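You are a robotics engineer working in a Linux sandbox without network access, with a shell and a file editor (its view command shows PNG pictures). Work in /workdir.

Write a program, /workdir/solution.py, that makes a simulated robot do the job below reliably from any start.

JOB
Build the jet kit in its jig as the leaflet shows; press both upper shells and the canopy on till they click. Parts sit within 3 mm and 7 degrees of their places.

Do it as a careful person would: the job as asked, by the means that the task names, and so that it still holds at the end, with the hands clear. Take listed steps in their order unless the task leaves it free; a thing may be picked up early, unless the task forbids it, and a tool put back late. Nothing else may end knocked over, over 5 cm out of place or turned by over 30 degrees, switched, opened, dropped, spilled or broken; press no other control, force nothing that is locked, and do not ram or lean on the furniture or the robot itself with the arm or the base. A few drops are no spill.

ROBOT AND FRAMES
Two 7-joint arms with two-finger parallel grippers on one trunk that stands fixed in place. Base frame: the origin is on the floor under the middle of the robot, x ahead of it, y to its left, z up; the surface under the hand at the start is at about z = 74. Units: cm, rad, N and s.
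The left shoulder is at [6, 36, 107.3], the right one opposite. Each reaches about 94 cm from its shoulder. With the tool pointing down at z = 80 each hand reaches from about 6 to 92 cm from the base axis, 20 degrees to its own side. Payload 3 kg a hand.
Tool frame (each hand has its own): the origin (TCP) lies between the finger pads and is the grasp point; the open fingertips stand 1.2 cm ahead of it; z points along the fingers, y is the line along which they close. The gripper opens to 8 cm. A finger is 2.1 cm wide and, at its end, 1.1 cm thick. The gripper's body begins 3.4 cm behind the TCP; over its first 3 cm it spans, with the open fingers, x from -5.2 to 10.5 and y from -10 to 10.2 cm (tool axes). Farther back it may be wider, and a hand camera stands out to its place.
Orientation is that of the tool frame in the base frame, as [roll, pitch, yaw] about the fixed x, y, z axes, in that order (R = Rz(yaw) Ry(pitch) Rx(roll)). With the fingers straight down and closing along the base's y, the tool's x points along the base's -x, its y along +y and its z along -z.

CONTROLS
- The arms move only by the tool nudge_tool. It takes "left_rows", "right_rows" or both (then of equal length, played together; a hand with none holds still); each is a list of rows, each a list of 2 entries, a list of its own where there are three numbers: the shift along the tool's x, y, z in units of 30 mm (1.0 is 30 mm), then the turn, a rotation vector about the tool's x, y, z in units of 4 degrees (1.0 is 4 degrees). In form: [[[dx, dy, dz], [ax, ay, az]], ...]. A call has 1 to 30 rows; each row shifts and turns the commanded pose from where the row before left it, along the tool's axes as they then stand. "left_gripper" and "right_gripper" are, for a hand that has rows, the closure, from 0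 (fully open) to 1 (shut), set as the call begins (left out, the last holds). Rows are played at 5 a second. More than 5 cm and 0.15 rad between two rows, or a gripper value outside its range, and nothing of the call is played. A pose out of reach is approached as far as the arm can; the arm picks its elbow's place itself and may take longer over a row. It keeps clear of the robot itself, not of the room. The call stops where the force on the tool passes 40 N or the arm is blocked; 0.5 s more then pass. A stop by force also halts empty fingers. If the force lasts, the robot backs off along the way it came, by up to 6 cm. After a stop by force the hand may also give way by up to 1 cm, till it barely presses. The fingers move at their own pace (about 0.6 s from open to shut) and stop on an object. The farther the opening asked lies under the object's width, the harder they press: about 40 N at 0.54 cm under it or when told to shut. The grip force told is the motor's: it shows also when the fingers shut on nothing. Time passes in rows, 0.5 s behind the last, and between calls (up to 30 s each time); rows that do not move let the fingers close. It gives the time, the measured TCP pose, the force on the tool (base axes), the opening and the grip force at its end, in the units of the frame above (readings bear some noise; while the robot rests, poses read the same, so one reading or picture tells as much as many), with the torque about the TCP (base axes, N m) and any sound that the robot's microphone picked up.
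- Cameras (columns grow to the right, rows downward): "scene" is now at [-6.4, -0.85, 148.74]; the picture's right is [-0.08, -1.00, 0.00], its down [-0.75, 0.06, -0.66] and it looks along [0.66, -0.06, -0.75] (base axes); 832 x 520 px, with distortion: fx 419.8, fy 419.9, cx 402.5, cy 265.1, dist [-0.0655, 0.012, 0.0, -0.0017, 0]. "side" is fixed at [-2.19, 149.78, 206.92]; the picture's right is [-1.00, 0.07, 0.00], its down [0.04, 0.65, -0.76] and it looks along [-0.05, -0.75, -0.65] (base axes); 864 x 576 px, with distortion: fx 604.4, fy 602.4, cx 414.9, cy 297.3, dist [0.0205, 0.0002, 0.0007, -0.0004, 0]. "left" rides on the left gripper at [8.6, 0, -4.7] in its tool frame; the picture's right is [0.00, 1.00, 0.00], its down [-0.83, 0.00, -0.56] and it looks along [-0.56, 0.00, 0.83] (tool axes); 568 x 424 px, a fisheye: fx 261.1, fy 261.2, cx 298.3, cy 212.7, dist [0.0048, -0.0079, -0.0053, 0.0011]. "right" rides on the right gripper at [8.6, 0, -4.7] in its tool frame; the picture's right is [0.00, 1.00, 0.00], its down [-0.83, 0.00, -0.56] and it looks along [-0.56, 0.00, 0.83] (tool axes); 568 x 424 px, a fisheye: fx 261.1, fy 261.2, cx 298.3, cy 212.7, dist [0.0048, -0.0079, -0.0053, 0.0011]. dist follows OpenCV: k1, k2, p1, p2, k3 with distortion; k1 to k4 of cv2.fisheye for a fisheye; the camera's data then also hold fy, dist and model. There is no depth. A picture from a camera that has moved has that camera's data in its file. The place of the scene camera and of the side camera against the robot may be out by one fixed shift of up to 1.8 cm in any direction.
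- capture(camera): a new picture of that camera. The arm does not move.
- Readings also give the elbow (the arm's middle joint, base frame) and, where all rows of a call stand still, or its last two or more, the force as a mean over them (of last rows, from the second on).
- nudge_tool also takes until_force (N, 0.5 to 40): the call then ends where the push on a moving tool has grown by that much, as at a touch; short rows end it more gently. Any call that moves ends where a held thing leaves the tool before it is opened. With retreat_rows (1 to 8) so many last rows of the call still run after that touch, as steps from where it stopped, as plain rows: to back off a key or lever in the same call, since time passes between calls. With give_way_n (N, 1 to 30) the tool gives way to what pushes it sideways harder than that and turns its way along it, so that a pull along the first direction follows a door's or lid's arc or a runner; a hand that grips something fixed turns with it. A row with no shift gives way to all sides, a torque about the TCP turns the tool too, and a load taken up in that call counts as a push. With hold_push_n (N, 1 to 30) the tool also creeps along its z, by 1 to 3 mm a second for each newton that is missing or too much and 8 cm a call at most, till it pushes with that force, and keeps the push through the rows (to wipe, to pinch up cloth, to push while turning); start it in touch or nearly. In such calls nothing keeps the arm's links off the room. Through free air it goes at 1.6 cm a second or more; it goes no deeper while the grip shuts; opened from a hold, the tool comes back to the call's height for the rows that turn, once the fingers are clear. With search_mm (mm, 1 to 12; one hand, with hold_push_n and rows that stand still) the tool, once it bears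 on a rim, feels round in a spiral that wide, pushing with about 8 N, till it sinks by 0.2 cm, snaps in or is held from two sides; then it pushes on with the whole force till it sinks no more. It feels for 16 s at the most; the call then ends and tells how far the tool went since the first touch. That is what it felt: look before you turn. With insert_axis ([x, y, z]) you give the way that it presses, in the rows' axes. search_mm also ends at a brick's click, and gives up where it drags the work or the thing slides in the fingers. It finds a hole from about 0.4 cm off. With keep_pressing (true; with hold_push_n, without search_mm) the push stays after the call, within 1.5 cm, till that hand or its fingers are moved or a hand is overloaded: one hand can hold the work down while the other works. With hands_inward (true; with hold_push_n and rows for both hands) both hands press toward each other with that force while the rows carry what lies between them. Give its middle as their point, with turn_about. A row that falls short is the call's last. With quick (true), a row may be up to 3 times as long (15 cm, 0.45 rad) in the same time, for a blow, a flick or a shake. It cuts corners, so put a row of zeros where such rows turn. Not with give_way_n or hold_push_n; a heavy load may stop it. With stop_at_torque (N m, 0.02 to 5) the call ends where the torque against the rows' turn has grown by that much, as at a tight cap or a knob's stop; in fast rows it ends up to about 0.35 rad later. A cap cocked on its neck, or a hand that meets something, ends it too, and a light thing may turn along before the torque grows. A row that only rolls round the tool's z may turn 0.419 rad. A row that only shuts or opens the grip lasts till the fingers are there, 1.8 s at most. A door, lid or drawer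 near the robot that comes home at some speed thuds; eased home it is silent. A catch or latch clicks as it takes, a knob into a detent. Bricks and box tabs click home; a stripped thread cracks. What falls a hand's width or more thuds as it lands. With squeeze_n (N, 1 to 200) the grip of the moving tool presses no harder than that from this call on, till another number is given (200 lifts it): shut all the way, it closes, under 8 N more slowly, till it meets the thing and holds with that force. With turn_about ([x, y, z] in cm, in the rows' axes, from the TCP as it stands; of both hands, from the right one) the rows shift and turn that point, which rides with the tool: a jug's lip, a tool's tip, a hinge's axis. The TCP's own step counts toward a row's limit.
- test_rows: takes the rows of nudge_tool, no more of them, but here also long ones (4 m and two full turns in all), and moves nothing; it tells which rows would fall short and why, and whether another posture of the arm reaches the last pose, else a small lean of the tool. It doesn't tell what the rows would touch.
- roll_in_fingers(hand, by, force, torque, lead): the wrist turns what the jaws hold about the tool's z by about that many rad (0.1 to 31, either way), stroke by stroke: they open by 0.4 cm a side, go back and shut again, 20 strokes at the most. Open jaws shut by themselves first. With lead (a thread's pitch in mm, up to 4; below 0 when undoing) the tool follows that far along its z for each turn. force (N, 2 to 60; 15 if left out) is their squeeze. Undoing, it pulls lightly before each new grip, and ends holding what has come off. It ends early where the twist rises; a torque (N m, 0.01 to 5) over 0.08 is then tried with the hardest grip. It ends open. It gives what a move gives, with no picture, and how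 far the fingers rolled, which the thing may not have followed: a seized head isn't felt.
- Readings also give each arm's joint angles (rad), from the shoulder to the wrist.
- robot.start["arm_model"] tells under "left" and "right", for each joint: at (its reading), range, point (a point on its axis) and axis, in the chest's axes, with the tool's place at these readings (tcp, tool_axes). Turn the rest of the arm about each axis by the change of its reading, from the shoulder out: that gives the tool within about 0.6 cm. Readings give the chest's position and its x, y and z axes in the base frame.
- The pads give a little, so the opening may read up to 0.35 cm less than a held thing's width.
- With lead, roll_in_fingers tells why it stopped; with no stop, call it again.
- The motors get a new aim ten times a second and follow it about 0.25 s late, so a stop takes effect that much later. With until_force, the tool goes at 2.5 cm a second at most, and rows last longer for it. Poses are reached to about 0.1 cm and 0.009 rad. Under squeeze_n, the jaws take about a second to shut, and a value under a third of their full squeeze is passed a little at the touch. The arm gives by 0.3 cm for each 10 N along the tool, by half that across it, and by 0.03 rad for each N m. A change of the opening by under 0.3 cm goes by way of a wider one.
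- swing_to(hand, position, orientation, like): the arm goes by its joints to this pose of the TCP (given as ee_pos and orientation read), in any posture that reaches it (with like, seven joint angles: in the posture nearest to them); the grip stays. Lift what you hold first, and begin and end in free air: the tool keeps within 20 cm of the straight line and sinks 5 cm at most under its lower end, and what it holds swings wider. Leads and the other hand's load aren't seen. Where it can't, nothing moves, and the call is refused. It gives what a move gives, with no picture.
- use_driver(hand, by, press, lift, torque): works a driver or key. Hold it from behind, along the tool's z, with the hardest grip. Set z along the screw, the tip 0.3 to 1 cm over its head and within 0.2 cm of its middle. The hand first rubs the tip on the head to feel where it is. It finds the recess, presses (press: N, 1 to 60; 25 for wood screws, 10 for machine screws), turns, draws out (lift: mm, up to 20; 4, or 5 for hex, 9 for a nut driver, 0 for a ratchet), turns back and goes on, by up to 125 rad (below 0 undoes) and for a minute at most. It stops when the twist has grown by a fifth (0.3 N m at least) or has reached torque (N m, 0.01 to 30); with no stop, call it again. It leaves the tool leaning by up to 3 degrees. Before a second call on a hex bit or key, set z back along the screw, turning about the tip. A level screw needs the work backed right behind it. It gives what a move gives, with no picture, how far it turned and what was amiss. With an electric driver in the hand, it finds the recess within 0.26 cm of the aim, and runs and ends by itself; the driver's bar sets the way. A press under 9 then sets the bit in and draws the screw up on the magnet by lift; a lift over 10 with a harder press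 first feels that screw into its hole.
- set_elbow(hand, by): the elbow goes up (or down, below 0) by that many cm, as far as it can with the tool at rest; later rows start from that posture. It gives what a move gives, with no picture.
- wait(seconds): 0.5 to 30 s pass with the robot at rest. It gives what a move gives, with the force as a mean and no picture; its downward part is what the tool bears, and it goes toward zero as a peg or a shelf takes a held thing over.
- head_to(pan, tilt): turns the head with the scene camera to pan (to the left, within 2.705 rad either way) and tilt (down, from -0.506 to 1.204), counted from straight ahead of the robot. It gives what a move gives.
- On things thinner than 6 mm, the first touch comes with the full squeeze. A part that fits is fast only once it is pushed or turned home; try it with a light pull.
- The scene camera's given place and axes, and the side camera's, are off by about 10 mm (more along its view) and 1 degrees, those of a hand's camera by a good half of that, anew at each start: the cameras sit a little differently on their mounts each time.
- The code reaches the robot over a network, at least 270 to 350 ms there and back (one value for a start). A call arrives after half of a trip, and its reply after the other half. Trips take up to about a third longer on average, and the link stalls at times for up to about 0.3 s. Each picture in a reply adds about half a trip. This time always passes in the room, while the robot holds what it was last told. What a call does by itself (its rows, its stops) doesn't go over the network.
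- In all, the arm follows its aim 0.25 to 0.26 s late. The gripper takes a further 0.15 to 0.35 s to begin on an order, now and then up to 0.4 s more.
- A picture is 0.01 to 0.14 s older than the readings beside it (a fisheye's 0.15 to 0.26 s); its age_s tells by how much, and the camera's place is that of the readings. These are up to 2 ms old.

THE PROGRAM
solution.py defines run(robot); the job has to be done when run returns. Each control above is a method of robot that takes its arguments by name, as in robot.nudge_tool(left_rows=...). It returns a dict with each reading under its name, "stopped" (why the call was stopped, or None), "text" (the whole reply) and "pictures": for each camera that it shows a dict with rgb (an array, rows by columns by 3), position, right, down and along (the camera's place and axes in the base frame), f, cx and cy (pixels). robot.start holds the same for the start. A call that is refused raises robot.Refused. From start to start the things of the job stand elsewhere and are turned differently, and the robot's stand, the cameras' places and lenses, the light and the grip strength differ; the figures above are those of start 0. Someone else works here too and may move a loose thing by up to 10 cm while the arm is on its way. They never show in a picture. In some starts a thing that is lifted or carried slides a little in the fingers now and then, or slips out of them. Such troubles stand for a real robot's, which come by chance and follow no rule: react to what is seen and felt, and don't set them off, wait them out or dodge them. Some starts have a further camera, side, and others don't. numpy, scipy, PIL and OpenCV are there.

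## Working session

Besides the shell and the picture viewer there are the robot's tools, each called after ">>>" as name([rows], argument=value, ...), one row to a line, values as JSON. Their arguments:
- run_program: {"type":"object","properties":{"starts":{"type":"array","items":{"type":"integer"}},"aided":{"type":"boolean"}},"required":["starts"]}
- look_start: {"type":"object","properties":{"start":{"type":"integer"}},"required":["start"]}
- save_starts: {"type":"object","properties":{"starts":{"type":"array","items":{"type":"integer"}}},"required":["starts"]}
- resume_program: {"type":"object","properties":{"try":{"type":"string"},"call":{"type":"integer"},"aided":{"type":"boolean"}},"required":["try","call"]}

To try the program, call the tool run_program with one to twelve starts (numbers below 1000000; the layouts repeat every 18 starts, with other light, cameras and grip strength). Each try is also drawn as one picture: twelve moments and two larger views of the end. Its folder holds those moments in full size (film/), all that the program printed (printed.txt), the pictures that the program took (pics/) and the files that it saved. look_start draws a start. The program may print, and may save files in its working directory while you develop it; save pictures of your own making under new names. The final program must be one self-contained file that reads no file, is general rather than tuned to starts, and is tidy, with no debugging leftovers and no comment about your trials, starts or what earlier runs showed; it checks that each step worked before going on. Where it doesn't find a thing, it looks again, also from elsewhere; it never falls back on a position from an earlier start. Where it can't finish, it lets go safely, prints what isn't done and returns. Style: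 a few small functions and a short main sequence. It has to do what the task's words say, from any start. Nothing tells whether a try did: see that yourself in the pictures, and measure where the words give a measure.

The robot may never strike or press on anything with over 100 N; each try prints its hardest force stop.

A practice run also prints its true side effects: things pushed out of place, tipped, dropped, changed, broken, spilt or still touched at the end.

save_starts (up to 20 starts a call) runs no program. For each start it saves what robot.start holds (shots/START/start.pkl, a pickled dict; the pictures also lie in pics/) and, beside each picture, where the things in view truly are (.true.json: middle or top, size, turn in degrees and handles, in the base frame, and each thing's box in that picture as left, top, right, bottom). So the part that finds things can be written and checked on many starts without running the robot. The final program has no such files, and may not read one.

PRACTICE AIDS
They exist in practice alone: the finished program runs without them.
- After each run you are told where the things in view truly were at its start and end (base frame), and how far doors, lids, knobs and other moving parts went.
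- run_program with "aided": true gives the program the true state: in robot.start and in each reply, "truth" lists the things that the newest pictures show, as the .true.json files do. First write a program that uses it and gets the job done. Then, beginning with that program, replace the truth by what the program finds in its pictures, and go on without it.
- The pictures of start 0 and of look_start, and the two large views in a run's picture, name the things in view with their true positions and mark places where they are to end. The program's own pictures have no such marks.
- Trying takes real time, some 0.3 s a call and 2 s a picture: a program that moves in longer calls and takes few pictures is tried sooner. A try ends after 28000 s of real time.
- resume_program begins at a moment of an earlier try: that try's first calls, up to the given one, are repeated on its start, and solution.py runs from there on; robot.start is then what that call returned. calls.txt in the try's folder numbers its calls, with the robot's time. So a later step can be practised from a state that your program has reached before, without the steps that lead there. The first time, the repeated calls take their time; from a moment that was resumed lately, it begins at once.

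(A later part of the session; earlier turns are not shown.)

```bash
cd /workdir; cat src/d_arm.py src/e_fit.py src/f_find.py
```

```text
# ---------------------------------------------------------------- arms

STILL = [[0, 0, 0], [0, 0, 0]]
FULL_OPENING = 8.0


class Arm:
    """One arm with its gripper and its hand camera."""

    def __init__(self, robot, side):
        self.robot, self.side = robot, side
        self.model = {key: np.array(value, float) for key, value in robot.start["arm_model"][side].items()}
        self.chest = pose(robot.start["chest position"], np.transpose(robot.start["chest axes"]))
        self.shoulder = moved(self.chest, self.model["point"][0])
        self.parking = pose(self.shoulder + (36, 0, 30), turn(y=150))
        self.read(robot.start)
        self.aim, self.load, self.held = self.tool, None, None
        self.given_mount = inv(self.tool) @ given_camera(robot.start["pictures"][side])
        self.mount = self.given_mount

    def read(self, reply):
        def value(name):
            return np.array(reply[f"{self.side}_{name}"], float)
        self.tool = pose(value("ee_pos"), turn(*np.degrees(value("orientation"))))
        self.joints, self.gap, self.force = value("joint angles"), float(value("finger_gap")), value("force")
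        self.stopped = reply["stopped"]
        self.heard = " ".join(line for line in reply["text"].splitlines() if line.startswith("heard"))

    def chain(self, joints):
        """Tool poses, joint points and joint axes for rows of joint angles."""
        frames, points, axes = np.tile(self.chest, (len(joints), 1, 1)), [], []
        for axis, point, angle in zip(unit(self.model["axis"]), self.model["point"], (joints - self.model["at"]).T):
            points.append(frames[:, :3] @ np.r_[point, 1])
            axes.append(frames[:, :3, :3] @ axis)
            step = np.tile(np.eye(4), (len(joints), 1, 1))
            step[:, :3, :3] = Rotation.from_rotvec(angle[:, None] * axis).as_matrix()
            step[:, :3, 3] = point - step[:, :3, :3] @ point
            frames = frames @ step
        return frames @ pose(self.model["tcp"], self.model["tool_axes"].T), np.stack(points, 1), np.stack(axes, 1)

    def postures(self, tools):
        """Elbow-up joint angles for tool poses, and how strained each is (infinite if out of reach)."""
        tools = np.array(tools)
        low, high = self.model["range"].T + [[.15], [-.15]]
        low[3] = .7
        out = tools[:, :3, 3] - 21 * tools[:, :3, 2] - self.shoulder
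        joints = np.tile([0, .4, 0, 1.7, 0, 1, (low[6] + high[6]) / 2], (len(tools), 1))
        joints[:, 0] = np.arctan2(out[:, 1], out[:, 0]) * self.model["axis"][0, 2]
        now, _, axes = self.chain(joints)
        joints[:, 6] += dot(axes[:, 6], Rotation.from_matrix(tools[:, :3, :3] @ now[:, :3, :3].mT).as_rotvec())
        for damping in np.geomspace(100, .01, 14):
            upright = np.diag([0, 0, .02, 0, .002, 0, 0]) * (damping > .05)
            joints = np.clip(joints, low, high)
            now, points, axes = self.chain(joints)
            error = np.c_[tools[:, :3, 3] - now[:, :3, 3],
                          30 * Rotation.from_matrix(tools[:, :3, :3] @ now[:, :3, :3].mT).as_rotvec()]
            slope = np.concatenate([np.cross(axes, now[:, None, :3, 3] - points), 30 * axes], 2)
            step = np.linalg.solve(slope @ slope.mT + upright + damping * np.eye(7),
                                   slope @ error[..., None] - (joints @ upright)[..., None])[..., 0]
            joints = joints + np.clip(step, -.4, .4)
        room = np.minimum(joints - low, high - joints)
        strain = (np.clip(1 - room / .4, 0, None) ** 2).sum(1) + .3 * joints[:, 2] ** 2
        return joints, np.where((norm(error, axis=1) < .05) & (room.min(1) > -.01), strain, np.inf)

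    def play(self, rows, opening=None, **options):
        if opening is not None:
            options[f"{self.side}_gripper"] = float(np.clip(1 - opening / FULL_OPENING, 0, 1))
        self.read(self.robot.nudge_tool(**{f"{self.side}_rows": rows}, **options))

    def follow(self, path, rest=1, **options):
        """Take the tool through these poses, a row each; False if it was stopped on the way."""
        steps = [difference(a, b) for a, b in zip([self.aim] + path, path)]
        rows = [[(step[:3] / 3).tolist(), (np.degrees(step[3:]) / 4).tolist()] for step in steps] + [STILL] * rest
        for first in range(0, len(rows), 30):
            self.play(rows[first:first + 30], **options)
            if self.stopped:
                break
        lag = difference(path[-1], self.tool)
        arrived = not self.stopped and norm(lag[:3]) < .7 and norm(lag[3:]) < .04
        self.aim = self.tool if self.stopped else path[-1]
        return arrived

    def glide(self, target, stride=4.0, **options):
        step = difference(self.aim, target)
        count = int(max(norm(step[:3]) / stride, norm(step[3:]) / .13)) + 1
        return self.follow(between(self.aim, target, count), **options)

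    def home_in(self, target, radius=0.0):
        """Take the tool to a pose close by, and work off what the joints fall short."""
        self.glide(target, stride=1.5)
        for _ in range(4):
            error = difference(self.tool, target)
            if self.stopped or norm(error[:3]) + radius * norm(error[3:]) < .05 + .004 * radius or norm(error[:3]) > .7:
                break
            self.follow([self.aim @ twist(error)])
        if self.stopped or norm(difference(self.tool, target)[:3]) > .4:
            raise Trouble(f"the {self.side} hand cannot get to its place")

    def feel(self, shift, force, stride=.15):
        """Move by a shift till something resists with that force; True if something did."""
        self.glide(shifted(self.aim, shift), stride, rest=0, until_force=force)
        return bool(self.stopped)

    def set_fingers(self, opening, **options):
        self.play([STILL] * 3, opening, **options)

    def swing(self, target):
        """Go by the joints to a pose in free air."""
        (joints,), _ = self.postures([target])
        try:
            self.read(self.robot.swing_to(hand=self.side, position=target[:3, 3].tolist(), like=joints.tolist(),
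                                          orientation=Rotation.from_matrix(target[:3, :3]).as_euler("xyz").tolist()))
        except self.robot.Refused:
            return False
        self.aim = self.tool if self.stopped else target
        return not self.stopped

    def picture(self):
        return Picture(self.robot.capture(camera=self.side)["pictures"][self.side], self)


# ---------------------------------------------------------------- matching shapes to pictures

NOTHING = np.zeros((0, 3, 3))


def in_sight(points, shape, where, picture, others):
    """Which points of a shape the picture shows; others are triangles of things that may be in the way."""
    seen = picture.shows(picture.project(moved(where, points))) if len(points) else np.zeros(0, bool)
    eye, others = moved(inv(where), picture.eye), moved(inv(where), others)
    seen[seen] = ~hidden(points[seen], eye, np.concatenate([shape.triangles, others]))
    return seen


def visible_edges(shape, where, picture, others):
    """Edge points in sight, about three pixels apart, and how surely each shows as an edge."""
    eye = moved(inv(where), picture.eye)
    contour = shape.outline(eye)
    offsets = shape.edges - eye
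    pixels = shape.lengths * norm(np.cross(shape.along, unit(offsets)), axis=1) / norm(offsets, axis=1) * picture.focal[0]
    chosen = np.flatnonzero(np.diff(np.cumsum(pixels * (contour | shape.sharp)) // 3, prepend=0))
    chosen = chosen[in_sight(shape.edges[chosen], shape, where, picture, others)]
    return chosen, np.where(contour[chosen], 1, .6)


def edges_beside(picture, points, along, reach):
    """Across each edge point: pixels per cm of shift, and the offsets and strengths of the picture's edges."""
    pixels = picture.project(points[:, None] + np.vstack([np.zeros(3), .05 * np.eye(3)]))
    slope = (pixels[:, 1:] - pixels[:, :1]) / .05
    tangent = unit(np.einsum("ni,nij->nj", along, slope))
    normal, steps = tangent[:, ::-1] * (-1, 1), np.arange(-reach - 1, reach + 1.1, .5)
    line = pixels[:, :1] + normal[:, None] * steps[:, None]
    profile = sum(picture.sample(picture.plain, line + k * tangent[:, None]).astype(np.float32) for k in (-1, 0, 1)) / 3
    change = norm(profile[:, 2:] - profile[:, :-2], axis=2) / (profile.mean((1, 2))[:, None] + 25)
    before, at, after = change[:, :-2], change[:, 1:-1], change[:, 2:]
    peak = (at >= before) & (at > after)
    offsets = steps[2:-2] + peak * .25 * (before - after) / np.minimum(before - 2 * at + after, -1e-9)
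    return dot(slope, normal[:, None]), offsets, peak * at ** 2 / (at ** 2 + .12 ** 2)


def refine(shape, guess, pictures, spread, axes=np.eye(3), reaches=(7, 4, 2), others=NOTHING):
    """Move a shape till its edges lie on those in the pictures; gives the pose and the share of edges found.

    spread says how far the guess may be out along (cm) and about (degrees) the given axes.
    """
    where, total, support = guess, np.zeros(6), 0
    stiffness = np.diag(4 / np.r_[spread[:3], np.radians(spread[3:])] ** 2)
    for reach in reaches:
        pivot, parts = pose(moved(where, shape.centre), axes), []
        for picture in pictures:
            chosen, weight = visible_edges(shape, where, picture, others)
            if len(chosen):
                points = moved(where, shape.edges[chosen])
                slope, offsets, strength = edges_beside(picture, points, shape.along[chosen] @ where[:3, :3].T, reach)
                parts.append((np.c_[slope @ axes, np.cross(points - pivot[:3, 3], slope) @ axes], offsets, strength, weight))
        if not parts:
            return guess, 0
        slope, offsets, strength, weight = map(np.concatenate, zip(*parts))
        step = np.zeros(6)
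        for blur in np.geomspace(.45 * reach, .7, 8):
            pull = strength * np.exp(-.5 * ((offsets - (slope @ step)[:, None]) / blur) ** 2)
            found = pull.sum(1)
            weighted = slope.T * weight / (found + .15)
            step = np.linalg.solve(weighted * found @ slope + stiffness, weighted @ dot(pull, offsets) - stiffness @ total)
        where, total = pivot @ twist(step) @ inv(pivot) @ where, total + step
        support = np.average(np.minimum(found, 1), weights=weight)
    return where, support


# ---------------------------------------------------------------- finding parts

CELL = .25
LEVELS = np.arange(-1, 4.6, .5)


@cache
def rests(kind):
    """The ways a part can lie on a level surface, upright first."""
    shape = SHAPES[kind]
    hull, found = ConvexHull(shape.corners), [pose((0, 0, -shape.corners[:, 2].min()))]
    for face in hull.equations[np.argsort(-hull.equations[:, 3])]:
        axes = Rotation.align_vectors([-UP], [face[:3]])[0].as_matrix()
        points, centre = shape.corners @ axes.T, axes @ shape.centre
        feet = points[points[:, 2] < points[:, 2].min() + .08]
        margin = -(ConvexHull(feet[:, :2], qhull_options="QJ").equations @ np.r_[centre[:2], 1]).max()
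        alike = [rest[2, :3] @ same[:3, :3] @ axes[2] > .97 for rest in found for same in symmetries(kind)]
        if margin > .2 * (centre[2] - feet[0, 2]) and not any(alike) and (kind not in ROUND or abs(axes[2, 0]) > .9):
            found.append(pose((0, 0, -points[:, 2].min()), axes))
    return found


def leanings(kind):
    """The ways an upright part can lean on the edge of the mat."""
    shape, found = SHAPES[kind], []
    for axis, lever in zip(np.eye(3), np.ptp(shape.corners, axis=0)[1::-1] / 2):
        step = min(20, np.degrees(1.3 / lever))
        found += [rests(kind)[0] @ pose(shape.centre, turn(*axis * angle * side)) @ pose(-shape.centre)
                  for angle in np.arange(step, 28, step) for side in (-1, 1)]
    return found


def spread_out(items, count):
    return items[np.linspace(0, len(items) - 1, min(count, len(items))).astype(int)]


@cache
def templates(kind):
    return [(template(SHAPES[kind], rest), rest_is_level) for poses, rest_is_level in ((rests(kind), True), (leanings(kind), False))
            for rest in poses]


def template(shape, rest):
    """What shows of a resting part from above: skin and its paints, edges and their ways, and the ground around."""
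    eye, middle = moved(inv(rest), (0, 0, 40)), moved(rest, shape.centre) * (1, 1, 0)
    skin = np.flatnonzero(~hidden(shape.skin, eye, shape.triangles) & (np.abs(shape.normals @ rest[2, :3]) > .3))
    edges = np.flatnonzero(~hidden(shape.edges, eye, shape.triangles) & (np.abs(shape.along @ rest[2, :3]) < .7)
                           & (shape.outline(eye) | shape.sharp))
    skin, edges, span = spread_out(skin, 50), spread_out(edges, 60), np.arange(-12, 12, .2)
    around = lattice(span, span, [0]).reshape(-1, 3)
    distance = KDTree((moved(rest, shape.cloud) - middle) * (1, 1, 0)).query(around, distance_upper_bound=1)[0]
    along = shape.along[edges] @ rest[:3, :3].T
    return (moved(rest, shape.skin[skin]) - middle, shape.paints[skin], moved(rest, shape.edges[edges]) - middle,
            np.degrees(np.arctan2(along[:, 1], along[:, 0])), around[spread_out(np.flatnonzero(np.abs(distance - .7) < .1), 30)],
            shifted(rest, -middle))


class Sweep:
    """What a set of pictures shows on levels over a patch of the bench: paints, ways of edges and bare ground."""

    def __init__(self, pictures, mat, corners, margin=11):
        corners = np.clip(corners, *TABLE_CORNERS)
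        self.xs, self.ys = (np.arange(low - margin, high + margin, CELL) for low, high in corners.T)
        self.pictures, self.mat, self.spots = pictures, mat, lattice(self.xs, self.ys, [0])[:, :, 0]
        total = np.zeros((len(LEVELS), len(self.xs), len(self.ys), len(PAINTS) + 3), np.float32)
        for picture in pictures:
            self.add(total, picture)
        *paints, cosine, sine = np.moveaxis(total[..., :-1] / (total[..., -1:] + .01), -1, 0)
        ways = [np.cos(angle) * cosine + np.sin(angle) * sine for angle in np.arange(8, dtype=np.float32) * np.pi / 4]
        self.volume = np.float32([np.maximum(*paints[:2]), *paints[1:], *ways])
        self.edginess = cv2.blur(np.hypot(cosine, sine)[2:7].mean(0), (7, 7)) * within(corners, self.spots)

    def add(self, total, picture):
        eye = moved(inv(self.mat), picture.eye)
        near = tuple(slice(*np.searchsorted(axis, (at - 1.2 * eye[2], at + 1.2 * eye[2])))
                     for axis, at in zip((self.xs, self.ys), eye))
        spots, smooth = self.spots[near], cv2.GaussianBlur(picture.plain, (0, 0), 1).astype(np.float32)
        if min(spots.shape[:2]) < 3:
            return
        weight = np.float32(1 + (norm(spots[..., :2] - eye[:2], axis=-1) / eye[2]) ** 2) ** -4
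        odds = odds_table()[picture.tones(self.mat)]
        for level, z in zip(total, LEVELS):
            pixels = picture.project(moved(self.mat, spots + z * UP))
            view = picture.sample(smooth, pixels)
            across, along = np.gradient(view, axis=(0, 1)) / (view.mean(2, keepdims=True) + 25)
            edge = np.dstack([dot(along, along) - dot(across, across), -2 * dot(across, along)])
            edge /= np.hypot(edge[..., :1], edge[..., 1:]) + .08 ** 2
            layers = np.dstack([picture.sample(odds, pixels) / np.float32(255), edge, np.ones_like(weight)])
            level[near] += layers * (weight * picture.shows(pixels))[..., None]

    def index(self, channels, points):
        levels = np.clip(2 * (points[:, 2] - LEVELS[0]), 0, len(LEVELS) - 1)
        return np.c_[channels, levels, points[:, :2] / CELL].round().astype(int) @ self.volume.strides // self.volume.itemsize

    def likely_spots(self, shape, taken):
        """Spots where the middle of a shape may be."""
        paints = self.volume[np.bincount(shape.paints).argmax(), 1:7].mean(0)
        promise = cv2.dilate(cv2.blur(paints, (5, 5)) + .2, np.ones((7, 7))) * np.minimum(self.edginess, .2)
        spots, promise = self.spots[promise > 0], promise[promise > 0]
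        promise[KDTree(taken * (1, 1, 0)).query(spots, distance_upper_bound=1)[0] < .8] = 0
        return spots[np.argsort(-promise)[:min(7000, np.count_nonzero(promise))]]

    def matches(self, pattern, spots, base, yaws):
        """The best spots for a template on a level, at each yaw, with their scores."""
        skin, paints, edges, ways, around, rest = pattern
        points, flat = np.vstack([skin, around, edges]) + base * UP, self.volume.ravel()
        weights = np.float32(np.concatenate([np.full(len(p), w / len(p)) for p, w in ((skin, 1.5), (around, .8), (edges, 2))]))
        starts = self.index(0 * spots[:, 0], spots - self.spots[0, 0] + LEVELS[0] * UP)[:, None]
        for yaw in yaws if len(spots) else ():
            channels = np.r_[paints, 0 * around[:, 0], len(PAINTS) + ((ways + yaw) / 22.5).round() % 8]
            offsets = self.index(channels, points @ turn(z=yaw).T)
            some = np.argsort(-flat[starts + offsets[::5]] @ weights[::5])[:300]
            scores = flat[starts[some] + offsets] @ weights
            for _ in range(3):
                best = scores.argmax()
                yield scores[best], pose(spots[some[best]] + base * UP, turn(z=yaw)) @ rest
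                scores[norm(spots[some] - spots[some[best]], axis=1) < 2.5] = -9

    def proposals(self, kind, taken):
        """For the few best sites away from taken points, the poses (in the mat's frame) that suit a part best."""
        shape, found, sites = SHAPES[kind], [], []
        spots, yaws = self.likely_spots(shape, taken), np.arange(0, 360, 360 / (int(14 * shape.radius) + 6))
        on_mat, on_table = within(MAT_CORNERS, spots, -.5), ~within(MAT_CORNERS, spots, .5)
        at_edge = within(MAT_CORNERS, spots, -shape.radius) & ~within(MAT_CORNERS, spots, 1)
        for pattern, level in templates(kind):
            for allowed, base in ((on_mat, 0), (on_table, -MAT_THICKNESS)) if level else ((at_edge, -MAT_THICKNESS / 2),):
                found += self.matches(pattern, spots[allowed], base, yaws)
        for _, where in sorted(found, key=lambda entry: -entry[0])[:400]:
            site = next((site for site in sites if norm((site[0] - where)[:3] @ np.r_[shape.centre, 1]) < 3), None)
            if site is None:
                sites.append([where])
            elif len(site) < 6 and all(apart(kind, where, other) > .2 * shape.radius + .5 for other in site):
                site.append(where)
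        return sites[:5]


def apart(kind, first, second):
    """How far the corners of a part lie apart, at most, between two poses."""
    corners = spread_out(SHAPES[kind].corners, 16)
    return min(norm(moved(first @ same, corners) - moved(second, corners), axis=1).max() for same in symmetries(kind))


def likeness(shape, where, pictures, mat, others=NOTHING):
    """How well the colours in the pictures agree with the paints of a shape."""
    chosen, agreed, total = spread_out(np.arange(len(shape.skin)), 400), 0, 1e-6
    for picture in pictures:
        seen = chosen[in_sight(shape.skin[chosen], shape, where, picture, others)]
        if len(seen):
            points = moved(where, shape.skin[seen])
            facing = np.abs(dot(unit(points - picture.eye), shape.normals[seen] @ where[:3, :3].T))
            columns, rows = picture.project(points).round().astype(int).T
            odds = odds_table()[picture.tones(mat)[rows, columns], shape.paints[seen]]
            agreed, total = agreed + facing @ odds / 255, total + facing.sum()
    return agreed / total


@dataclass
class Match:
    where: np.ndarray
    quality: float


def nearest(pictures, point, count=4):
    showing = [picture for picture in pictures if picture.shows(picture.project(point[None]))[0]]
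    return sorted(showing, key=lambda picture: norm(picture.eye - point))[:count]


def matched(kind, guess, pictures, mat, spread=(.5, .5, .4, 8, 8, 8), others=NOTHING):
    shape = SHAPES[kind]
    pictures = nearest(pictures, moved(guess, shape.centre))
    where, support = refine(shape, guess, pictures, spread, others=others)
    upright = where[2, 2] > .8 or kind in ROUND
    return Match(where, support * likeness(shape, where, pictures, mat, others) * (1 if upright else .85))


def best_of(matches):
    return max(matches, key=lambda match: match.quality, default=Match(np.eye(4), 0))


def search(kind, sweep, taken, others=NOTHING):
    """The best match for a part in the pictures of a sweep."""
    def tried(guess):
        return matched(kind, sweep.mat @ guess, sweep.pictures, sweep.mat, others=others)
    sites = sorted(((tried(first), rest) for first, *rest in sweep.proposals(kind, taken)), key=lambda site: -site[0].quality)
    return best_of(match for first, rest in sites[:2] for match in [first, *map(tried, rest)])
```

```bash
cd /workdir; cat src/g_kit.py src/h_bench.py src/i_look.py
```

```text
# ---------------------------------------------------------------- the kit

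@dataclass(frozen=True)
class Step:
    """A part's place in the frame of the part that takes it, how far it goes in, and which way."""
    kind: str
    at: tuple
    depth: float
    host: str = "hull"
    way: tuple = (0, 0, -1)
    clicks: bool = False


LEAFLET = [
    Step("tub", (-4.01, 0, 2.62), .35), Step("ballast", (-8.59, 0, 2.62), .36),
    Step("seat", (-1.39, 0, .35), 1.21, "tub"), Step("seat", (1.39, 0, .35), 1.21, "tub"),
    Step("intake", (-1.91, 3.09, 2.62), .27), Step("intake", (-1.91, -3.09, 2.62), .27),
    Step("engine", (11, 1.7, 3.62), .68), Step("engine", (11, -1.7, 3.62), .68),
    Step("tailplane", (16.65, 0, 2.62), .3), Step("spar", (5.39, 0, 2.62), .45),
    Step("front shell", (-4.88, 0, 2.6), 2.4, clicks=True), Step("rear shell", (.42, 0, 2.6), 2.6, clicks=True),
    Step("fin", (15.28, 2.62, 2.75), .86, "rear shell"), Step("fin", (15.28, -2.62, 2.75), .86, "rear shell"),
    Step("canopy", (.87, 0, 2.36), 1.1, "front shell", clicks=True),
    Step("nozzle", (19, 1.7, 3.87), 1.5, way=(-1, 0, 0)), Step("nozzle", (19, -1.7, 3.87), 1.5, way=(-1, 0, 0)),
    Step("nose cone", (-10.41, 0, 3.4), 1.6, way=(1, 0, 0)),
    Step("starboard wing", (0, 4.3, .96), 3.9, "spar", (0, -1, 0)), Step("port wing", (0, -4.3, .96), 3.9, "spar", (0, 1, 0))]

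# Where the rests on the mat hold a part, if it lies in one.
CRADLES = {"engine": [(11.17, -11, 1), (20.97, -11, 1)], "nozzle": [(27.84, -12.47, 1.1), (33.64, -12.47, 1.1)],
           "fin": [(41.35, -8.15, 0), (41.35, -12.95, 0)], "nose cone": [(-15.5, -13.03, 1.72)],
           "starboard wing": [(39.75, .5, 1.74)], "port wing": [(29.78, 13, 1.74)]}


@dataclass(frozen=True)
class Pinch:
    """Two opposite faces of a part: their middle, their turn from facing y, and their length and height."""
    middle: tuple
    facing: tuple
    size: tuple
    cost: float = 0
    least_bite: float = .45

    def axes(self, lean):
        return turn(*self.facing) @ turn(y=lean) @ FINGERS_DOWN


SIDES, ENDS, FLATS = (0, 0, 0), (0, 0, 90), (90, 0, 0)
PINCHES = {
    "tub": [Pinch((0, 0, .8), SIDES, (5, 1.5)), Pinch((0, 0, .9), ENDS, (2.5, 1.3), .5)],
    "ballast": [Pinch((0, 0, .75), SIDES, (1.5, 1.5)), Pinch((0, 0, .75), ENDS, (1.7, 1.5))],
    "seat": [Pinch((.38, 0, 1.9), SIDES, (.6, 1.25), least_bite=.7), Pinch((0, 0, .65), SIDES, (1.3, 1.3), .5),
             Pinch((.34, 0, 2.15), ENDS, (.9, 1.4), 1, .7), Pinch((0, 0, .65), ENDS, (1.3, 1.3), .5)],
    "intake": [Pinch((0, 0, 1.2), SIDES, (3.4, 2.1)), Pinch((0, 0, 2), ENDS, (1.45, .65), 1.5, .8),
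               Pinch((0, 0, 1.14), FLATS, (3.4, 1.45), .5)],
    "engine": [Pinch((0, 0, 0), ENDS, (1.1, 1.1), least_bite=.7), Pinch((.6, 0, 0), SIDES, (3, .6), 1.5, .6)],
    "tailplane": [Pinch((0, 0, 1.4), ENDS, (2.3, .85)), Pinch((0, 0, 1.4), SIDES, (2.3, .85), .2)],
    "spar": [Pinch((0, 0, 1.5), ENDS, (2.8, 1.7)), Pinch((0, 0, 1.8), SIDES, (2.8, 1.1), .2)],
    "front shell": [Pinch((-1, 0, 1.25), SIDES, (4.5, 1.9), least_bite=.8)],
    "rear shell": [Pinch((6.8, 0, 3.4), SIDES, (4.5, .9), least_bite=.8)],
    "fin": [Pinch((1, 0, 3.4), SIDES, (2.2, 2.2), least_bite=1)],
    "canopy": [Pinch((.3, 0, .7), SIDES, (3, 1.1), least_bite=.7), Pinch((.5, 0, 1.3), SIDES, (3, .7), 1.5),
               Pinch((0, 0, .35), ENDS, (2.4, .7), 1)],
    "nozzle": [Pinch((1.4, 0, 0), (roll, 0, 0), (1.6, .6), least_bite=.6) for roll in (0, -10, 10, -18, 18)],
    "nose cone": [Pinch((-1, 0, 0), (roll, 0, 0), (1.8, .6), least_bite=.6) for roll in (0, -15, 15)],
    **{kind: [Pinch((1.7, side * 4.2, 0), (0, 0, 90 - side * sweep), (3, .6), cost, .75) for sweep, cost in ((19, 0), (12, .3))]
       for kind, side in (("starboard wing", 1), ("port wing", -1))},
    "hull": [Pinch((5.39, 0, 2.88), SIDES, (2.4, .4), least_bite=.28)]}
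SQUEEZE = {"front shell": 40, "rear shell": 40, "hull": 50, "fin": 25, "canopy": 25, "nozzle": 25, "nose cone": 25,
           "starboard wing": 25, "port wing": 25}
FINGERTIP, PAD_HALF_WIDTH, PAD_BACK = 1.25, 1.05, -.6
PALM = np.array([((-2.1, -10.2, -11), (2.1, 10.2, -3.4)), ((-5.3, -1.6, -11), (0, 1.6, -4.4)),
                 ((0, -1.5, -8.5), (11, 1.5, -4.8)), ((-4.4, -4.4, -24), (4.4, 4.4, -9))])
LEAST_PLAY = .7


def hand_boxes(closed, opened):
    return np.concatenate([finger_boxes(closed, opened), PALM])


def distance_to(boxes, points, most):
    """How near any of the points comes to any of the boxes, up to a limit."""
    points = points[((points > boxes[:, 0].min(0) - most) & (points < boxes[:, 1].max(0) + most)).all(1)]
    outside = np.maximum(np.maximum(boxes[:, :1] - points, points - boxes[:, 1:]), 0)
    return np.sqrt(dot(outside, outside).min(initial=most ** 2))


@dataclass(frozen=True, eq=False)
class Grip:
    """A pose of the tool in a part's frame."""
    tool: np.ndarray
    width: float
    cost: float


def pad_places(pinch, axes):
    """Places of the TCP (along the tool's axes) at which the pads cover enough of a pinch's faces, with their costs."""
    face = lattice(np.linspace(-.5, .5, 11), [0], np.linspace(-.5, .5, 9)).reshape(-1, 3) * (pinch.size[0], 0, pinch.size[1])
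    face, middle = (face @ turn(*pinch.facing).T + pinch.middle) @ axes, np.array(pinch.middle) @ axes
    reach = min(np.ptp(face[:, 0]) / 2 // .5 * .5, 1.5)
    for bite, aside in itertools.product(pinch.least_bite + np.array([0, .25, .55, .95]), np.arange(-reach, reach + .1, .5)):
        tcp = np.array([middle[0] + aside, middle[1], face[:, 2].min() + bite - FINGERTIP])
        covered = face[under_pads(face - tcp)]
        share = len(covered) / len(face) * np.prod(pinch.size) / min(2, np.prod(pinch.size))
        if share > .3:
            yield tcp, pinch.cost + .6 / min(share, 1.2) + .5 * norm(covered.mean(0) - middle)


def under_pads(points, margin=0.0):
    return (np.abs(points[:, 0]) < PAD_HALF_WIDTH + margin) & (points[:, 2] > PAD_BACK) & (points[:, 2] < FINGERTIP + margin)


@cache
def grips(kind, pinch, lean):
    """The ways to take a pinch with a leaning tool in which only the pads touch the part; a list for each camera side."""
    points, axes = np.vstack([SHAPES[kind].skin, SHAPES[kind].edges]), pinch.axes(lean)
    points = points[norm(points - pinch.middle, axis=1) < (3 if kind == "hull" else 12)]
    across = (points - pinch.middle) @ turn(*pinch.facing)
    widest = np.ptp(across[(np.abs(across[:, ::2]) < np.array(pinch.size) / 2 + .1).all(1), 1]) + .2
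    found = {0: [], 180: []}
    for tcp, cost in sorted(pad_places(pinch, axes), key=lambda entry: entry[1]):
        local = points @ axes - tcp
        ends = np.sort(local[under_pads(local, .1), 1])[[0, -1]]
        width, off = np.ptp(ends), (0, ends.mean(), 0)
        boxes = hand_boxes(width + LEAST_PLAY, width + LEAST_PLAY)
        for flip in found if width < min(widest, FULL_OPENING - LEAST_PLAY) else ():
            if distance_to(boxes, (local - off) @ turn(z=flip), .3) > .25:
                found[flip].append(Grip(pose(axes @ (tcp + off), axes @ turn(z=flip)), width, cost))
    return [family for family in found.values() if family]


# ---------------------------------------------------------------- the bench, and moving about over it

def rim(corners, z):
    ring = corners[[[0, 0], [1, 0], [1, 1], [0, 1], [0, 0]], (0, 1)]
    points = np.vstack([np.linspace(a, b, int(norm(b - a) / .4)) for a, b in zip(ring, ring[1:])])
    return np.c_[points, np.full(len(points), z)]


MAT_RIM = rim(MAT_CORNERS, 0)
SURROUNDINGS = np.vstack([rim(TABLE_CORNERS, -MAT_THICKNESS),
                          [(x, 20 + .66 * z, z - MAT_THICKNESS) for x in range(-18, 30) for z in range(26)]])
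TALLEST_LOOSE = 3.5


@dataclass(eq=False)
class Thing:
    """A part, where it is (None if that isn't known), and the step that it fulfils once it is fitted."""
    kind: str
    where: np.ndarray = None
    step: Step = None

    @property
    def shape(self):
        return SHAPES[self.kind]

    @property
    def centre(self):
        return moved(self.where, self.shape.centre)

    @property
    def cloud(self):
        return moved(self.where, self.shape.cloud)


class Bench:
    """The arms, the frames of the mat and the table, and all things on them."""

    def __init__(self, robot):
        self.robot, self.arms = robot, [Arm(robot, side) for side in ("left", "right")]
        self.mat = self.table = pose((62, 0, 75), turn(z=-90))
        self.fixtures, self.hull = Thing("fixtures"), Thing("hull")
        self.parts = [Thing(step.kind) for step in LEAFLET]

    def known(self, *without):
        return [thing for thing in [self.fixtures, self.hull, *self.parts] if thing.where is not None and thing not in without]

    def loose(self, *without):
        return [thing for thing in self.known(self.fixtures, self.hull, *without) if not thing.step]

    def host(self, step):
        return next(thing for thing in [self.hull, *self.parts] if thing.kind == step.host)

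    def place(self, step):
        host = self.host(step)
        frame = host.where if host is self.hull or host.step else self.place(next(s for s in LEAFLET if s.kind == host.kind))
        return frame @ pose(step.at)

    def rides_on_mat(self, thing):
        points = moved(inv(self.mat), thing.cloud)
        return points[:, 2].min() > -.2 and within(MAT_CORNERS, points.mean(0))

    def shift_mat(self, mat):
        for thing in [thing for thing in self.known() if self.rides_on_mat(thing)]:
            thing.where = mat @ inv(self.mat) @ thing.where
        self.mat = mat

    def ground(self, points):
        """The height of what lies under points: the mat, the table or the floor."""
        table = np.where(within(TABLE_CORNERS, moved(inv(self.table), points)), self.table[2, 3] - MAT_THICKNESS, 0)
        return np.where(within(MAT_CORNERS, moved(inv(self.mat), points)), self.mat[2, 3], table)

    def obstacles(self, *without):
        return np.vstack([moved(self.mat, MAT_RIM), moved(self.table, SURROUNDINGS), *(t.cloud for t in self.known(*without))])

    def in_the_way(self, point, *without):
        """The triangles of the things that may hide what is near a point."""
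        triangles = np.concatenate([NOTHING, *(moved(thing.where, thing.shape.triangles) for thing in self.known(*without))])
        sizes = norm(np.ptp(triangles, axis=1), axis=1)
        return triangles[(norm(triangles.mean(1) - point, axis=1) < 9 + sizes / 2) & (sizes > .5)]

    def room(self, tool, boxes, cloud, most):
        """The clearance of boxes that ride on the tool, up to a limit."""
        corners = moved(tool, box_corners(boxes))
        height = (corners[..., 2] - self.ground(corners)).min()
        return min(height, distance_to(boxes, moved(inv(tool), cloud), most)) if height > 0 else 0

    def route(self, arm, target, boxes, cloud):
        """Poses that lead up, round in the arm's natural way, and down to a target, no higher than is safe."""
        (goal,), _ = arm.postures([target])
        arc = arm.chain(np.linspace(arm.joints, goal, 60))[0]
        shares = np.linspace(0, 1, 60)[:, None]
        errors = (1 - shares) * difference(arc[0], arm.aim) + shares * difference(arc[-1], target)
        arc = np.array([frame @ twist(error) for frame, error in zip(arc, errors)])
        arc[:, 2, 3] = np.linspace(arm.aim[2, 3], target[2, 3], 60)
        for height in np.arange(arc[:, 2, 3].min(), self.mat[2, 3] + 45, 1.5):
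            arc[:, 2, 3] = np.maximum(arc[:, 2, 3], height)
            lowest = (arc[:, 2, :3] @ box_corners(boxes).reshape(-1, 3).T + arc[:, 2, 3:]).min()
            if lowest > self.mat[2, 3] + TALLEST_LOOSE and all(self.room(tool, boxes, cloud, 2) > 1.5 for tool in arc[::2]):
                break
        return list(arc)

    def travel(self, arm, target, **options):
        """Take a hand, and the thing that it holds, through free air to a pose."""
        for other in self.arms:
            if other is not arm and norm(other.aim[:3, 3] - other.parking[:3, 3]) > 1:
                self.park(other)
        boxes = hand_boxes(0, max(arm.gap, options.get("opening", 0)))
        if arm.load:
            held = moved(arm.held, arm.load.shape.corners)
            boxes = np.concatenate([boxes, [(held.min(0), held.max(0))]])
        arc = self.route(arm, target, boxes, self.obstacles(arm.load))
        if not arm.follow(paced([arm.aim, arc[0]]) + paced(arc) + paced([arc[-1], target]), **options):
            if arm.stopped or not (arm.swing(shifted(arc[-1], 3 * UP)) and arm.glide(target)):
                raise Trouble(f"the {arm.side} hand did not get through: {arm.stopped}")

    def park(self, arm):
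        arc = self.route(arm, arm.parking, hand_boxes(0, arm.gap), self.obstacles())
        arm.follow(paced([arm.aim, arc[0]]) + paced(arc[:30]))
        if not arm.swing(arm.parking):
            raise Trouble(f"the {arm.side} arm cannot get out of the way")

    def viewpoint(self, arm, eye, point, spin=None):
        """A free tool pose with the camera at the eye and the point in plain view, or None; spin is a wish for its yaw."""
        turns = np.array(list(itertools.product(range(0, 360, 15), (0, 18, 34))))
        tools = np.array([pose(axes=turn(z=yaw) @ turn(y=pitch) @ FINGERS_DOWN) for yaw, pitch in turns])
        tools[:, :3, 3] = eye - tools[:, :3, :3] @ arm.mount[:3, 3]
        rays = unit((inv(tools @ arm.mount) @ np.r_[point, 1])[:, :3])
        off = np.hypot(np.degrees(np.arcsin(rays[:, 0])) / 45, (np.degrees(np.arctan2(rays[:, 1], rays[:, 2])) + 17) / 20)
        joints, strain = arm.postures(tools)
        detour = np.abs(joints - arm.joints).sum(1) if spin is None else np.abs((turns[:, 0] - spin + 180) % 360 - 180) / 30
        costs, cloud = np.where(off < 1, strain + off ** 2 + detour, np.inf), self.obstacles()
        return next((tools[i] for i in costs.argsort() if costs[i] < np.inf
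                     and self.room(tools[i], hand_boxes(0, FULL_OPENING), cloud, 3) > 2), None)

    def view(self, arm, eye, point, spin=None):
        """A list with the picture of a point from an eye, empty if the camera cannot get there."""
        tool = self.viewpoint(arm, eye, point, spin)
        if tool is None:
            return []
        self.travel(arm, tool, opening=FULL_OPENING)
        return [arm.picture()]

    def handiest(self, point):
        """The arm that is best placed to work at a point."""
        def awkwardness(arm):
            reach = norm((point - arm.shoulder)[:2])
            return max(reach - 65, 0) + 3 * max(38 - reach, 0) + 8 * (arm.aim[2, 3] > arm.parking[2, 3] - 1) + reach / 100
        return min(self.arms, key=awkwardness)

    def views_of(self, point, height, count=3, arm=None):
        """Pictures of a point from several sides."""
        arm, pictures = arm or self.handiest(point), []
        inward = unit((arm.shoulder - point) * (1, 1, 0))
        for yaw, aside, above in ((115, .6, 1), (0, .6, 1), (-115, .6, 1), (0, 0, 1.1), (70, .8, 1), (-70, .8, 1), (180, .6, 1),
                                  (0, 1, 1.1), (0, .5, 1.5), (60, .7, 1.5), (-60, .7, 1.5)):
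            if len(pictures) < count:
                pictures += self.view(arm, point + height * (turn(z=yaw) @ inward * aside + above * UP), point)
        return pictures


def paced(path):
    """Poses along a path, a row apart, that end with a pause; none if the path leads nowhere."""
    steps = np.array([difference(a, b) for a, b in zip(path, path[1:])])
    rows = np.r_[0, np.cumsum(np.maximum(norm(steps[:, :3], axis=1) / 4, norm(steps[:, 3:], axis=1) / .13) + 1e-9)]
    places = np.interp(np.linspace(0, rows[-1], int(rows[-1]) + 2)[1:], rows, np.arange(len(path)) * (1 - 1e-9))
    return [path[int(at)] @ twist(steps[int(at)] * (at % 1)) for at in places] + [path[-1]] if rows[-1] > 1e-4 else []


# ---------------------------------------------------------------- looking

PRESENT = .22
WHOLE_BENCH = np.array([(-58, -21), (62, 27.0)])


def glimpse_mat(bench):
    """A first idea of where the mat is, from the head's camera."""
    for arm in bench.arms:
        bench.park(arm)
    for pan, tilt in ((0, .85), (.3, .85), (-.3, .85), (0, 1.1), (0, .6)):
        bench.robot.head_to(pan=pan, tilt=tilt)
        mat = mat_outline([Picture(bench.robot.capture(camera="scene")["pictures"]["scene"])], bench.mat, .4)
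        if mat is not None:
            return mat
    raise Trouble("the cutting mat is not in sight")


def fly_over(bench, arm, height=23):
    """Pictures of an arm's half of the bench, with the camera turned differently for each."""
    columns, way = ((-44, -27, -10), -1) if arm.side == "left" else ((41, 24, 7), 1)
    spots = [(x, y, 0) for y, order in ((-15, 1), (0, -1), (15, 1)) for x in columns[::order]]
    return [picture for count, spot in enumerate(moved(bench.table, spots))
            for picture in bench.view(arm, spot + height * UP, spot, way * (26 * count - 30))]


def on_grid(grid, rough):
    """The mat's frame from a frame on any crossing of its grid and a rough idea of it."""
    lines = (moved(inv(grid), rough[:3, 3])[:2] + GRID_CROSSING) / GRID_PITCH
    return grid @ pose((*lines.round() * GRID_PITCH - GRID_CROSSING, 0))


def survey(bench):
    """Calibrate the hand cameras, and find the mat, the hull and the parts."""
    bench.mat = bench.table = glimpse_mat(bench)
    pictures = []
    for arm in bench.arms:
        own = fly_over(bench, arm)
        grid, pictures = calibrate(arm, own, bench.mat), pictures + own
    rough = mat_outline(pictures, bench.mat, .3)
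    bench.mat = bench.table = bench.fixtures.where = on_grid(grid, bench.mat if rough is None else rough)
    bench.hull.where = refine(SHAPES["hull"], bench.mat, nearest(pictures, bench.mat[:3, 3], 6), (.2, .2, .02, .1, .1, 1))[0]
    for kind, places in CRADLES.items():
        for thing, at in zip([thing for thing in bench.parts if thing.kind == kind], places):
            match = matched(kind, bench.mat @ pose(at), pictures, bench.mat)
            thing.where = match.where if match.quality > PRESENT else None
    sweep = Sweep(pictures, bench.mat, WHOLE_BENCH)
    for thing in sorted(bench.parts, key=lambda thing: -thing.shape.radius):
        if thing.where is None:
            match = search(thing.kind, sweep, taken(bench, thing))
            thing.where = match.where if match.quality > PRESENT else None


def taken(bench, thing, *spots):
    return moved(inv(bench.mat), np.vstack([other.cloud for other in bench.known(thing)] + list(spots)))


def follow_mat(bench, pictures):
    """Take up a small shift of the mat from the grid in some pictures."""
    grid = bench.mat @ pose((*GRID_CROSSING, 0))
    for _ in range(2):
        marks = [grid_marks(picture, grid) for picture in pictures]
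        for spread in (12, 6, 3, 1.5, .7):
            axis, place, pixel, slope = grid_equations(pictures, marks, grid)
            if min(np.bincount(axis, minlength=2)) < 30:
                return
            step = grid_step(axis, place, pixel, slope[:, 6:], spread)[0]
            grid = grid @ twist([*step[:2], 0, 0, 0, step[2]])
    bench.shift_mat(grid @ pose((*-GRID_CROSSING, 0)))


def rested(bench, kind, where, pictures, others):
    """A measured pose made level where the part plainly lies flat on the ground or in its cradle."""
    shape, centre = SHAPES[kind], moved(where, SHAPES[kind].centre)
    if kind in ROUND and abs(where[2, 0]) < .7:
        where = where @ pose(axes=turn(x=-np.degrees(np.arctan2(where[2, 1], where[2, 2]))))
    rest = max(rests(kind), key=lambda rest: rest[2, :3] @ where[2, :3])
    tilt = Rotation.align_vectors([UP], [where[:3, :3] @ rest[2, :3]])[0]
    level = pose(centre, tilt.as_matrix()) @ pose(-centre) @ where
    cradled = [bench.mat[2, 3] + at[2] for at in CRADLES.get(kind, ()) if norm(moved(bench.mat, at) - where[:3, 3]) < .8]
    rise = cradled[0] - level[2, 3] if cradled else bench.ground(centre) - moved(level, shape.corners)[:, 2].min()
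    if tilt.magnitude() * shape.radius > .2 + .01 * shape.radius or abs(rise) > .25:
        return where
    return refine(shape, shifted(level, rise * UP), pictures, (.2, .2, .005, .05, .05, 3), reaches=(3, 2), others=others)[0]


def close_look(bench, thing, guess):
    """The pose of a loose part that may lie near a guess, from close by; None if it is not there."""
    thing.where, centre = guess, moved(guess, thing.shape.centre)
    pictures = bench.views_of(centre, max(12, 1.7 * thing.shape.radius))
    others = bench.in_the_way(centre, thing)
    match = matched(thing.kind, guess, pictures, bench.mat, others=others)
    if pictures and (thing.kind not in CRADLES or match.quality < PRESENT):
        patch = moved(inv(bench.mat), centre)[:2] + [[-1.5], [1.5]]
        sweep = Sweep(pictures, bench.mat, patch, thing.shape.radius + 2)
        match = best_of([match, search(thing.kind, sweep, taken(bench, thing), others)])
    note("close", thing.kind, match)
    return rested(bench, thing.kind, match.where, pictures, others) if match.quality > PRESENT else None


def guesses(bench, thing):
    """Where a part may be: where it was last, then what a look round that spot and over the whole bench suggests."""
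    last, tried = thing.where, []
    if last is not None:
        yield last
    for reach in (13, None, None) if last is not None else (None, None):
        thing.where = None
        if reach:
            centre = np.r_[moved(last, thing.shape.centre)[:2], bench.mat[2, 3]]
            pictures, patch = bench.views_of(centre, 21, 4), moved(inv(bench.mat), centre)[:2] + [[-reach], [reach]]
        else:
            pictures, patch = [p for arm in bench.arms for p in fly_over(bench, arm, 21 + len(tried))], WHOLE_BENCH
        sweep = Sweep(pictures, bench.mat, patch)
        for _ in range(2):
            match = search(thing.kind, sweep, taken(bench, thing, *tried))
            note("wide", thing.kind, match)
            if match.quality < .7 * PRESENT:
                break
            yield match.where
            tried.append(moved(match.where, thing.shape.cloud))


def locate(bench, thing):
    """Measure a loose part, wherever it has got to."""
    for guess in guesses(bench, thing):
        thing.where = close_look(bench, thing, guess)
        if thing.where is not None:
            return
    raise Trouble(f"the {thing.kind} is nowhere to be seen")


def measure_held(bench, arm, picture):
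    """Find how the part sits in the fingers, also after it has slid in them."""
    thing, tool = arm.load, picture.tool

    def fitted(slide, spread):
        where, support = refine(thing.shape, tool @ twist(slide) @ arm.held, [picture], spread, tool[:3, :3])
        return Match(where, support * likeness(thing.shape, where, [picture], bench.mat))
    match = fitted(np.zeros(6), (.12, .05, .06, 1.5, 2, 1.5))
    slides = itertools.product((-.5, 0, .5), [0], (0, .5), [0], (-.2, 0, .2), [0])
    slid = best_of(fitted(np.array(slide), (.3, .05, .3, 1.5, 8, 1.5)) for slide in slides)
    note("held", thing.kind, match, slid, difference(arm.held, inv(tool) @ match.where), difference(arm.held, inv(tool) @ slid.where))
    if slid.quality > 1.25 * match.quality + .03:
        match = slid
    if match.quality < .5 * PRESENT:
        raise Trouble(f"the {thing.kind} does not sit in the fingers as it should")
    thing.where, arm.held = match.where, inv(tool) @ match.where


def measure_fitted(bench, thing, pictures, spread):
    """Refine the pose of the hull or a part on it; gives the share of its edges that were found."""
    thing.where, support = refine(thing.shape, thing.where, pictures, spread, bench.mat[:3, :3],
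                                  others=bench.in_the_way(thing.centre, thing))
    return support


def misfit(bench, thing, step):
    """How far (cm) and how much turned (degrees) a part is from the place of a step."""
    place = bench.place(step)
    thing.where = min((thing.where @ same for same in symmetries(thing.kind)), key=lambda where: norm(where - place))
    middle = pose(PINCHES[thing.kind][0].middle if "wing" in thing.kind else thing.shape.centre)
    error = difference(place @ middle, thing.where @ middle)
    note("misfit", thing.kind, error)
    return norm(error[:3]), np.degrees(norm(error[4:] if thing.kind in ROUND else error[3:]))


def sits_in_place(bench, thing, step):
    """Look at a part from several sides and tell whether it sits where a step puts it."""
    thing.where = bench.place(step)
    pictures = bench.views_of(thing.centre, max(12, 1.5 * thing.shape.radius))
    follow_mat(bench, pictures)
    measure_fitted(bench, bench.host(step), pictures, (.1, .1, .01, .1, .1, .5))
    place, others = bench.place(step), bench.in_the_way(thing.centre, thing)
    seated = matched(thing.kind, place, pictures, bench.mat, (.2, .2, .2, 3, 3, 3), others)
    proud = [matched(thing.kind, place @ pose(-np.array(step.way) * out), pictures, bench.mat, others=others)
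             for out in np.arange(.4, step.depth + .4, .5)]
    note("sits", thing.kind, seated, best_of(proud))
    match = seated if seated.quality > .85 * best_of(proud).quality else best_of(proud)
    thing.where = match.where
    distance, angle = misfit(bench, thing, step)
    return match.quality > .5 * PRESENT and distance < .27 and angle < 6
```

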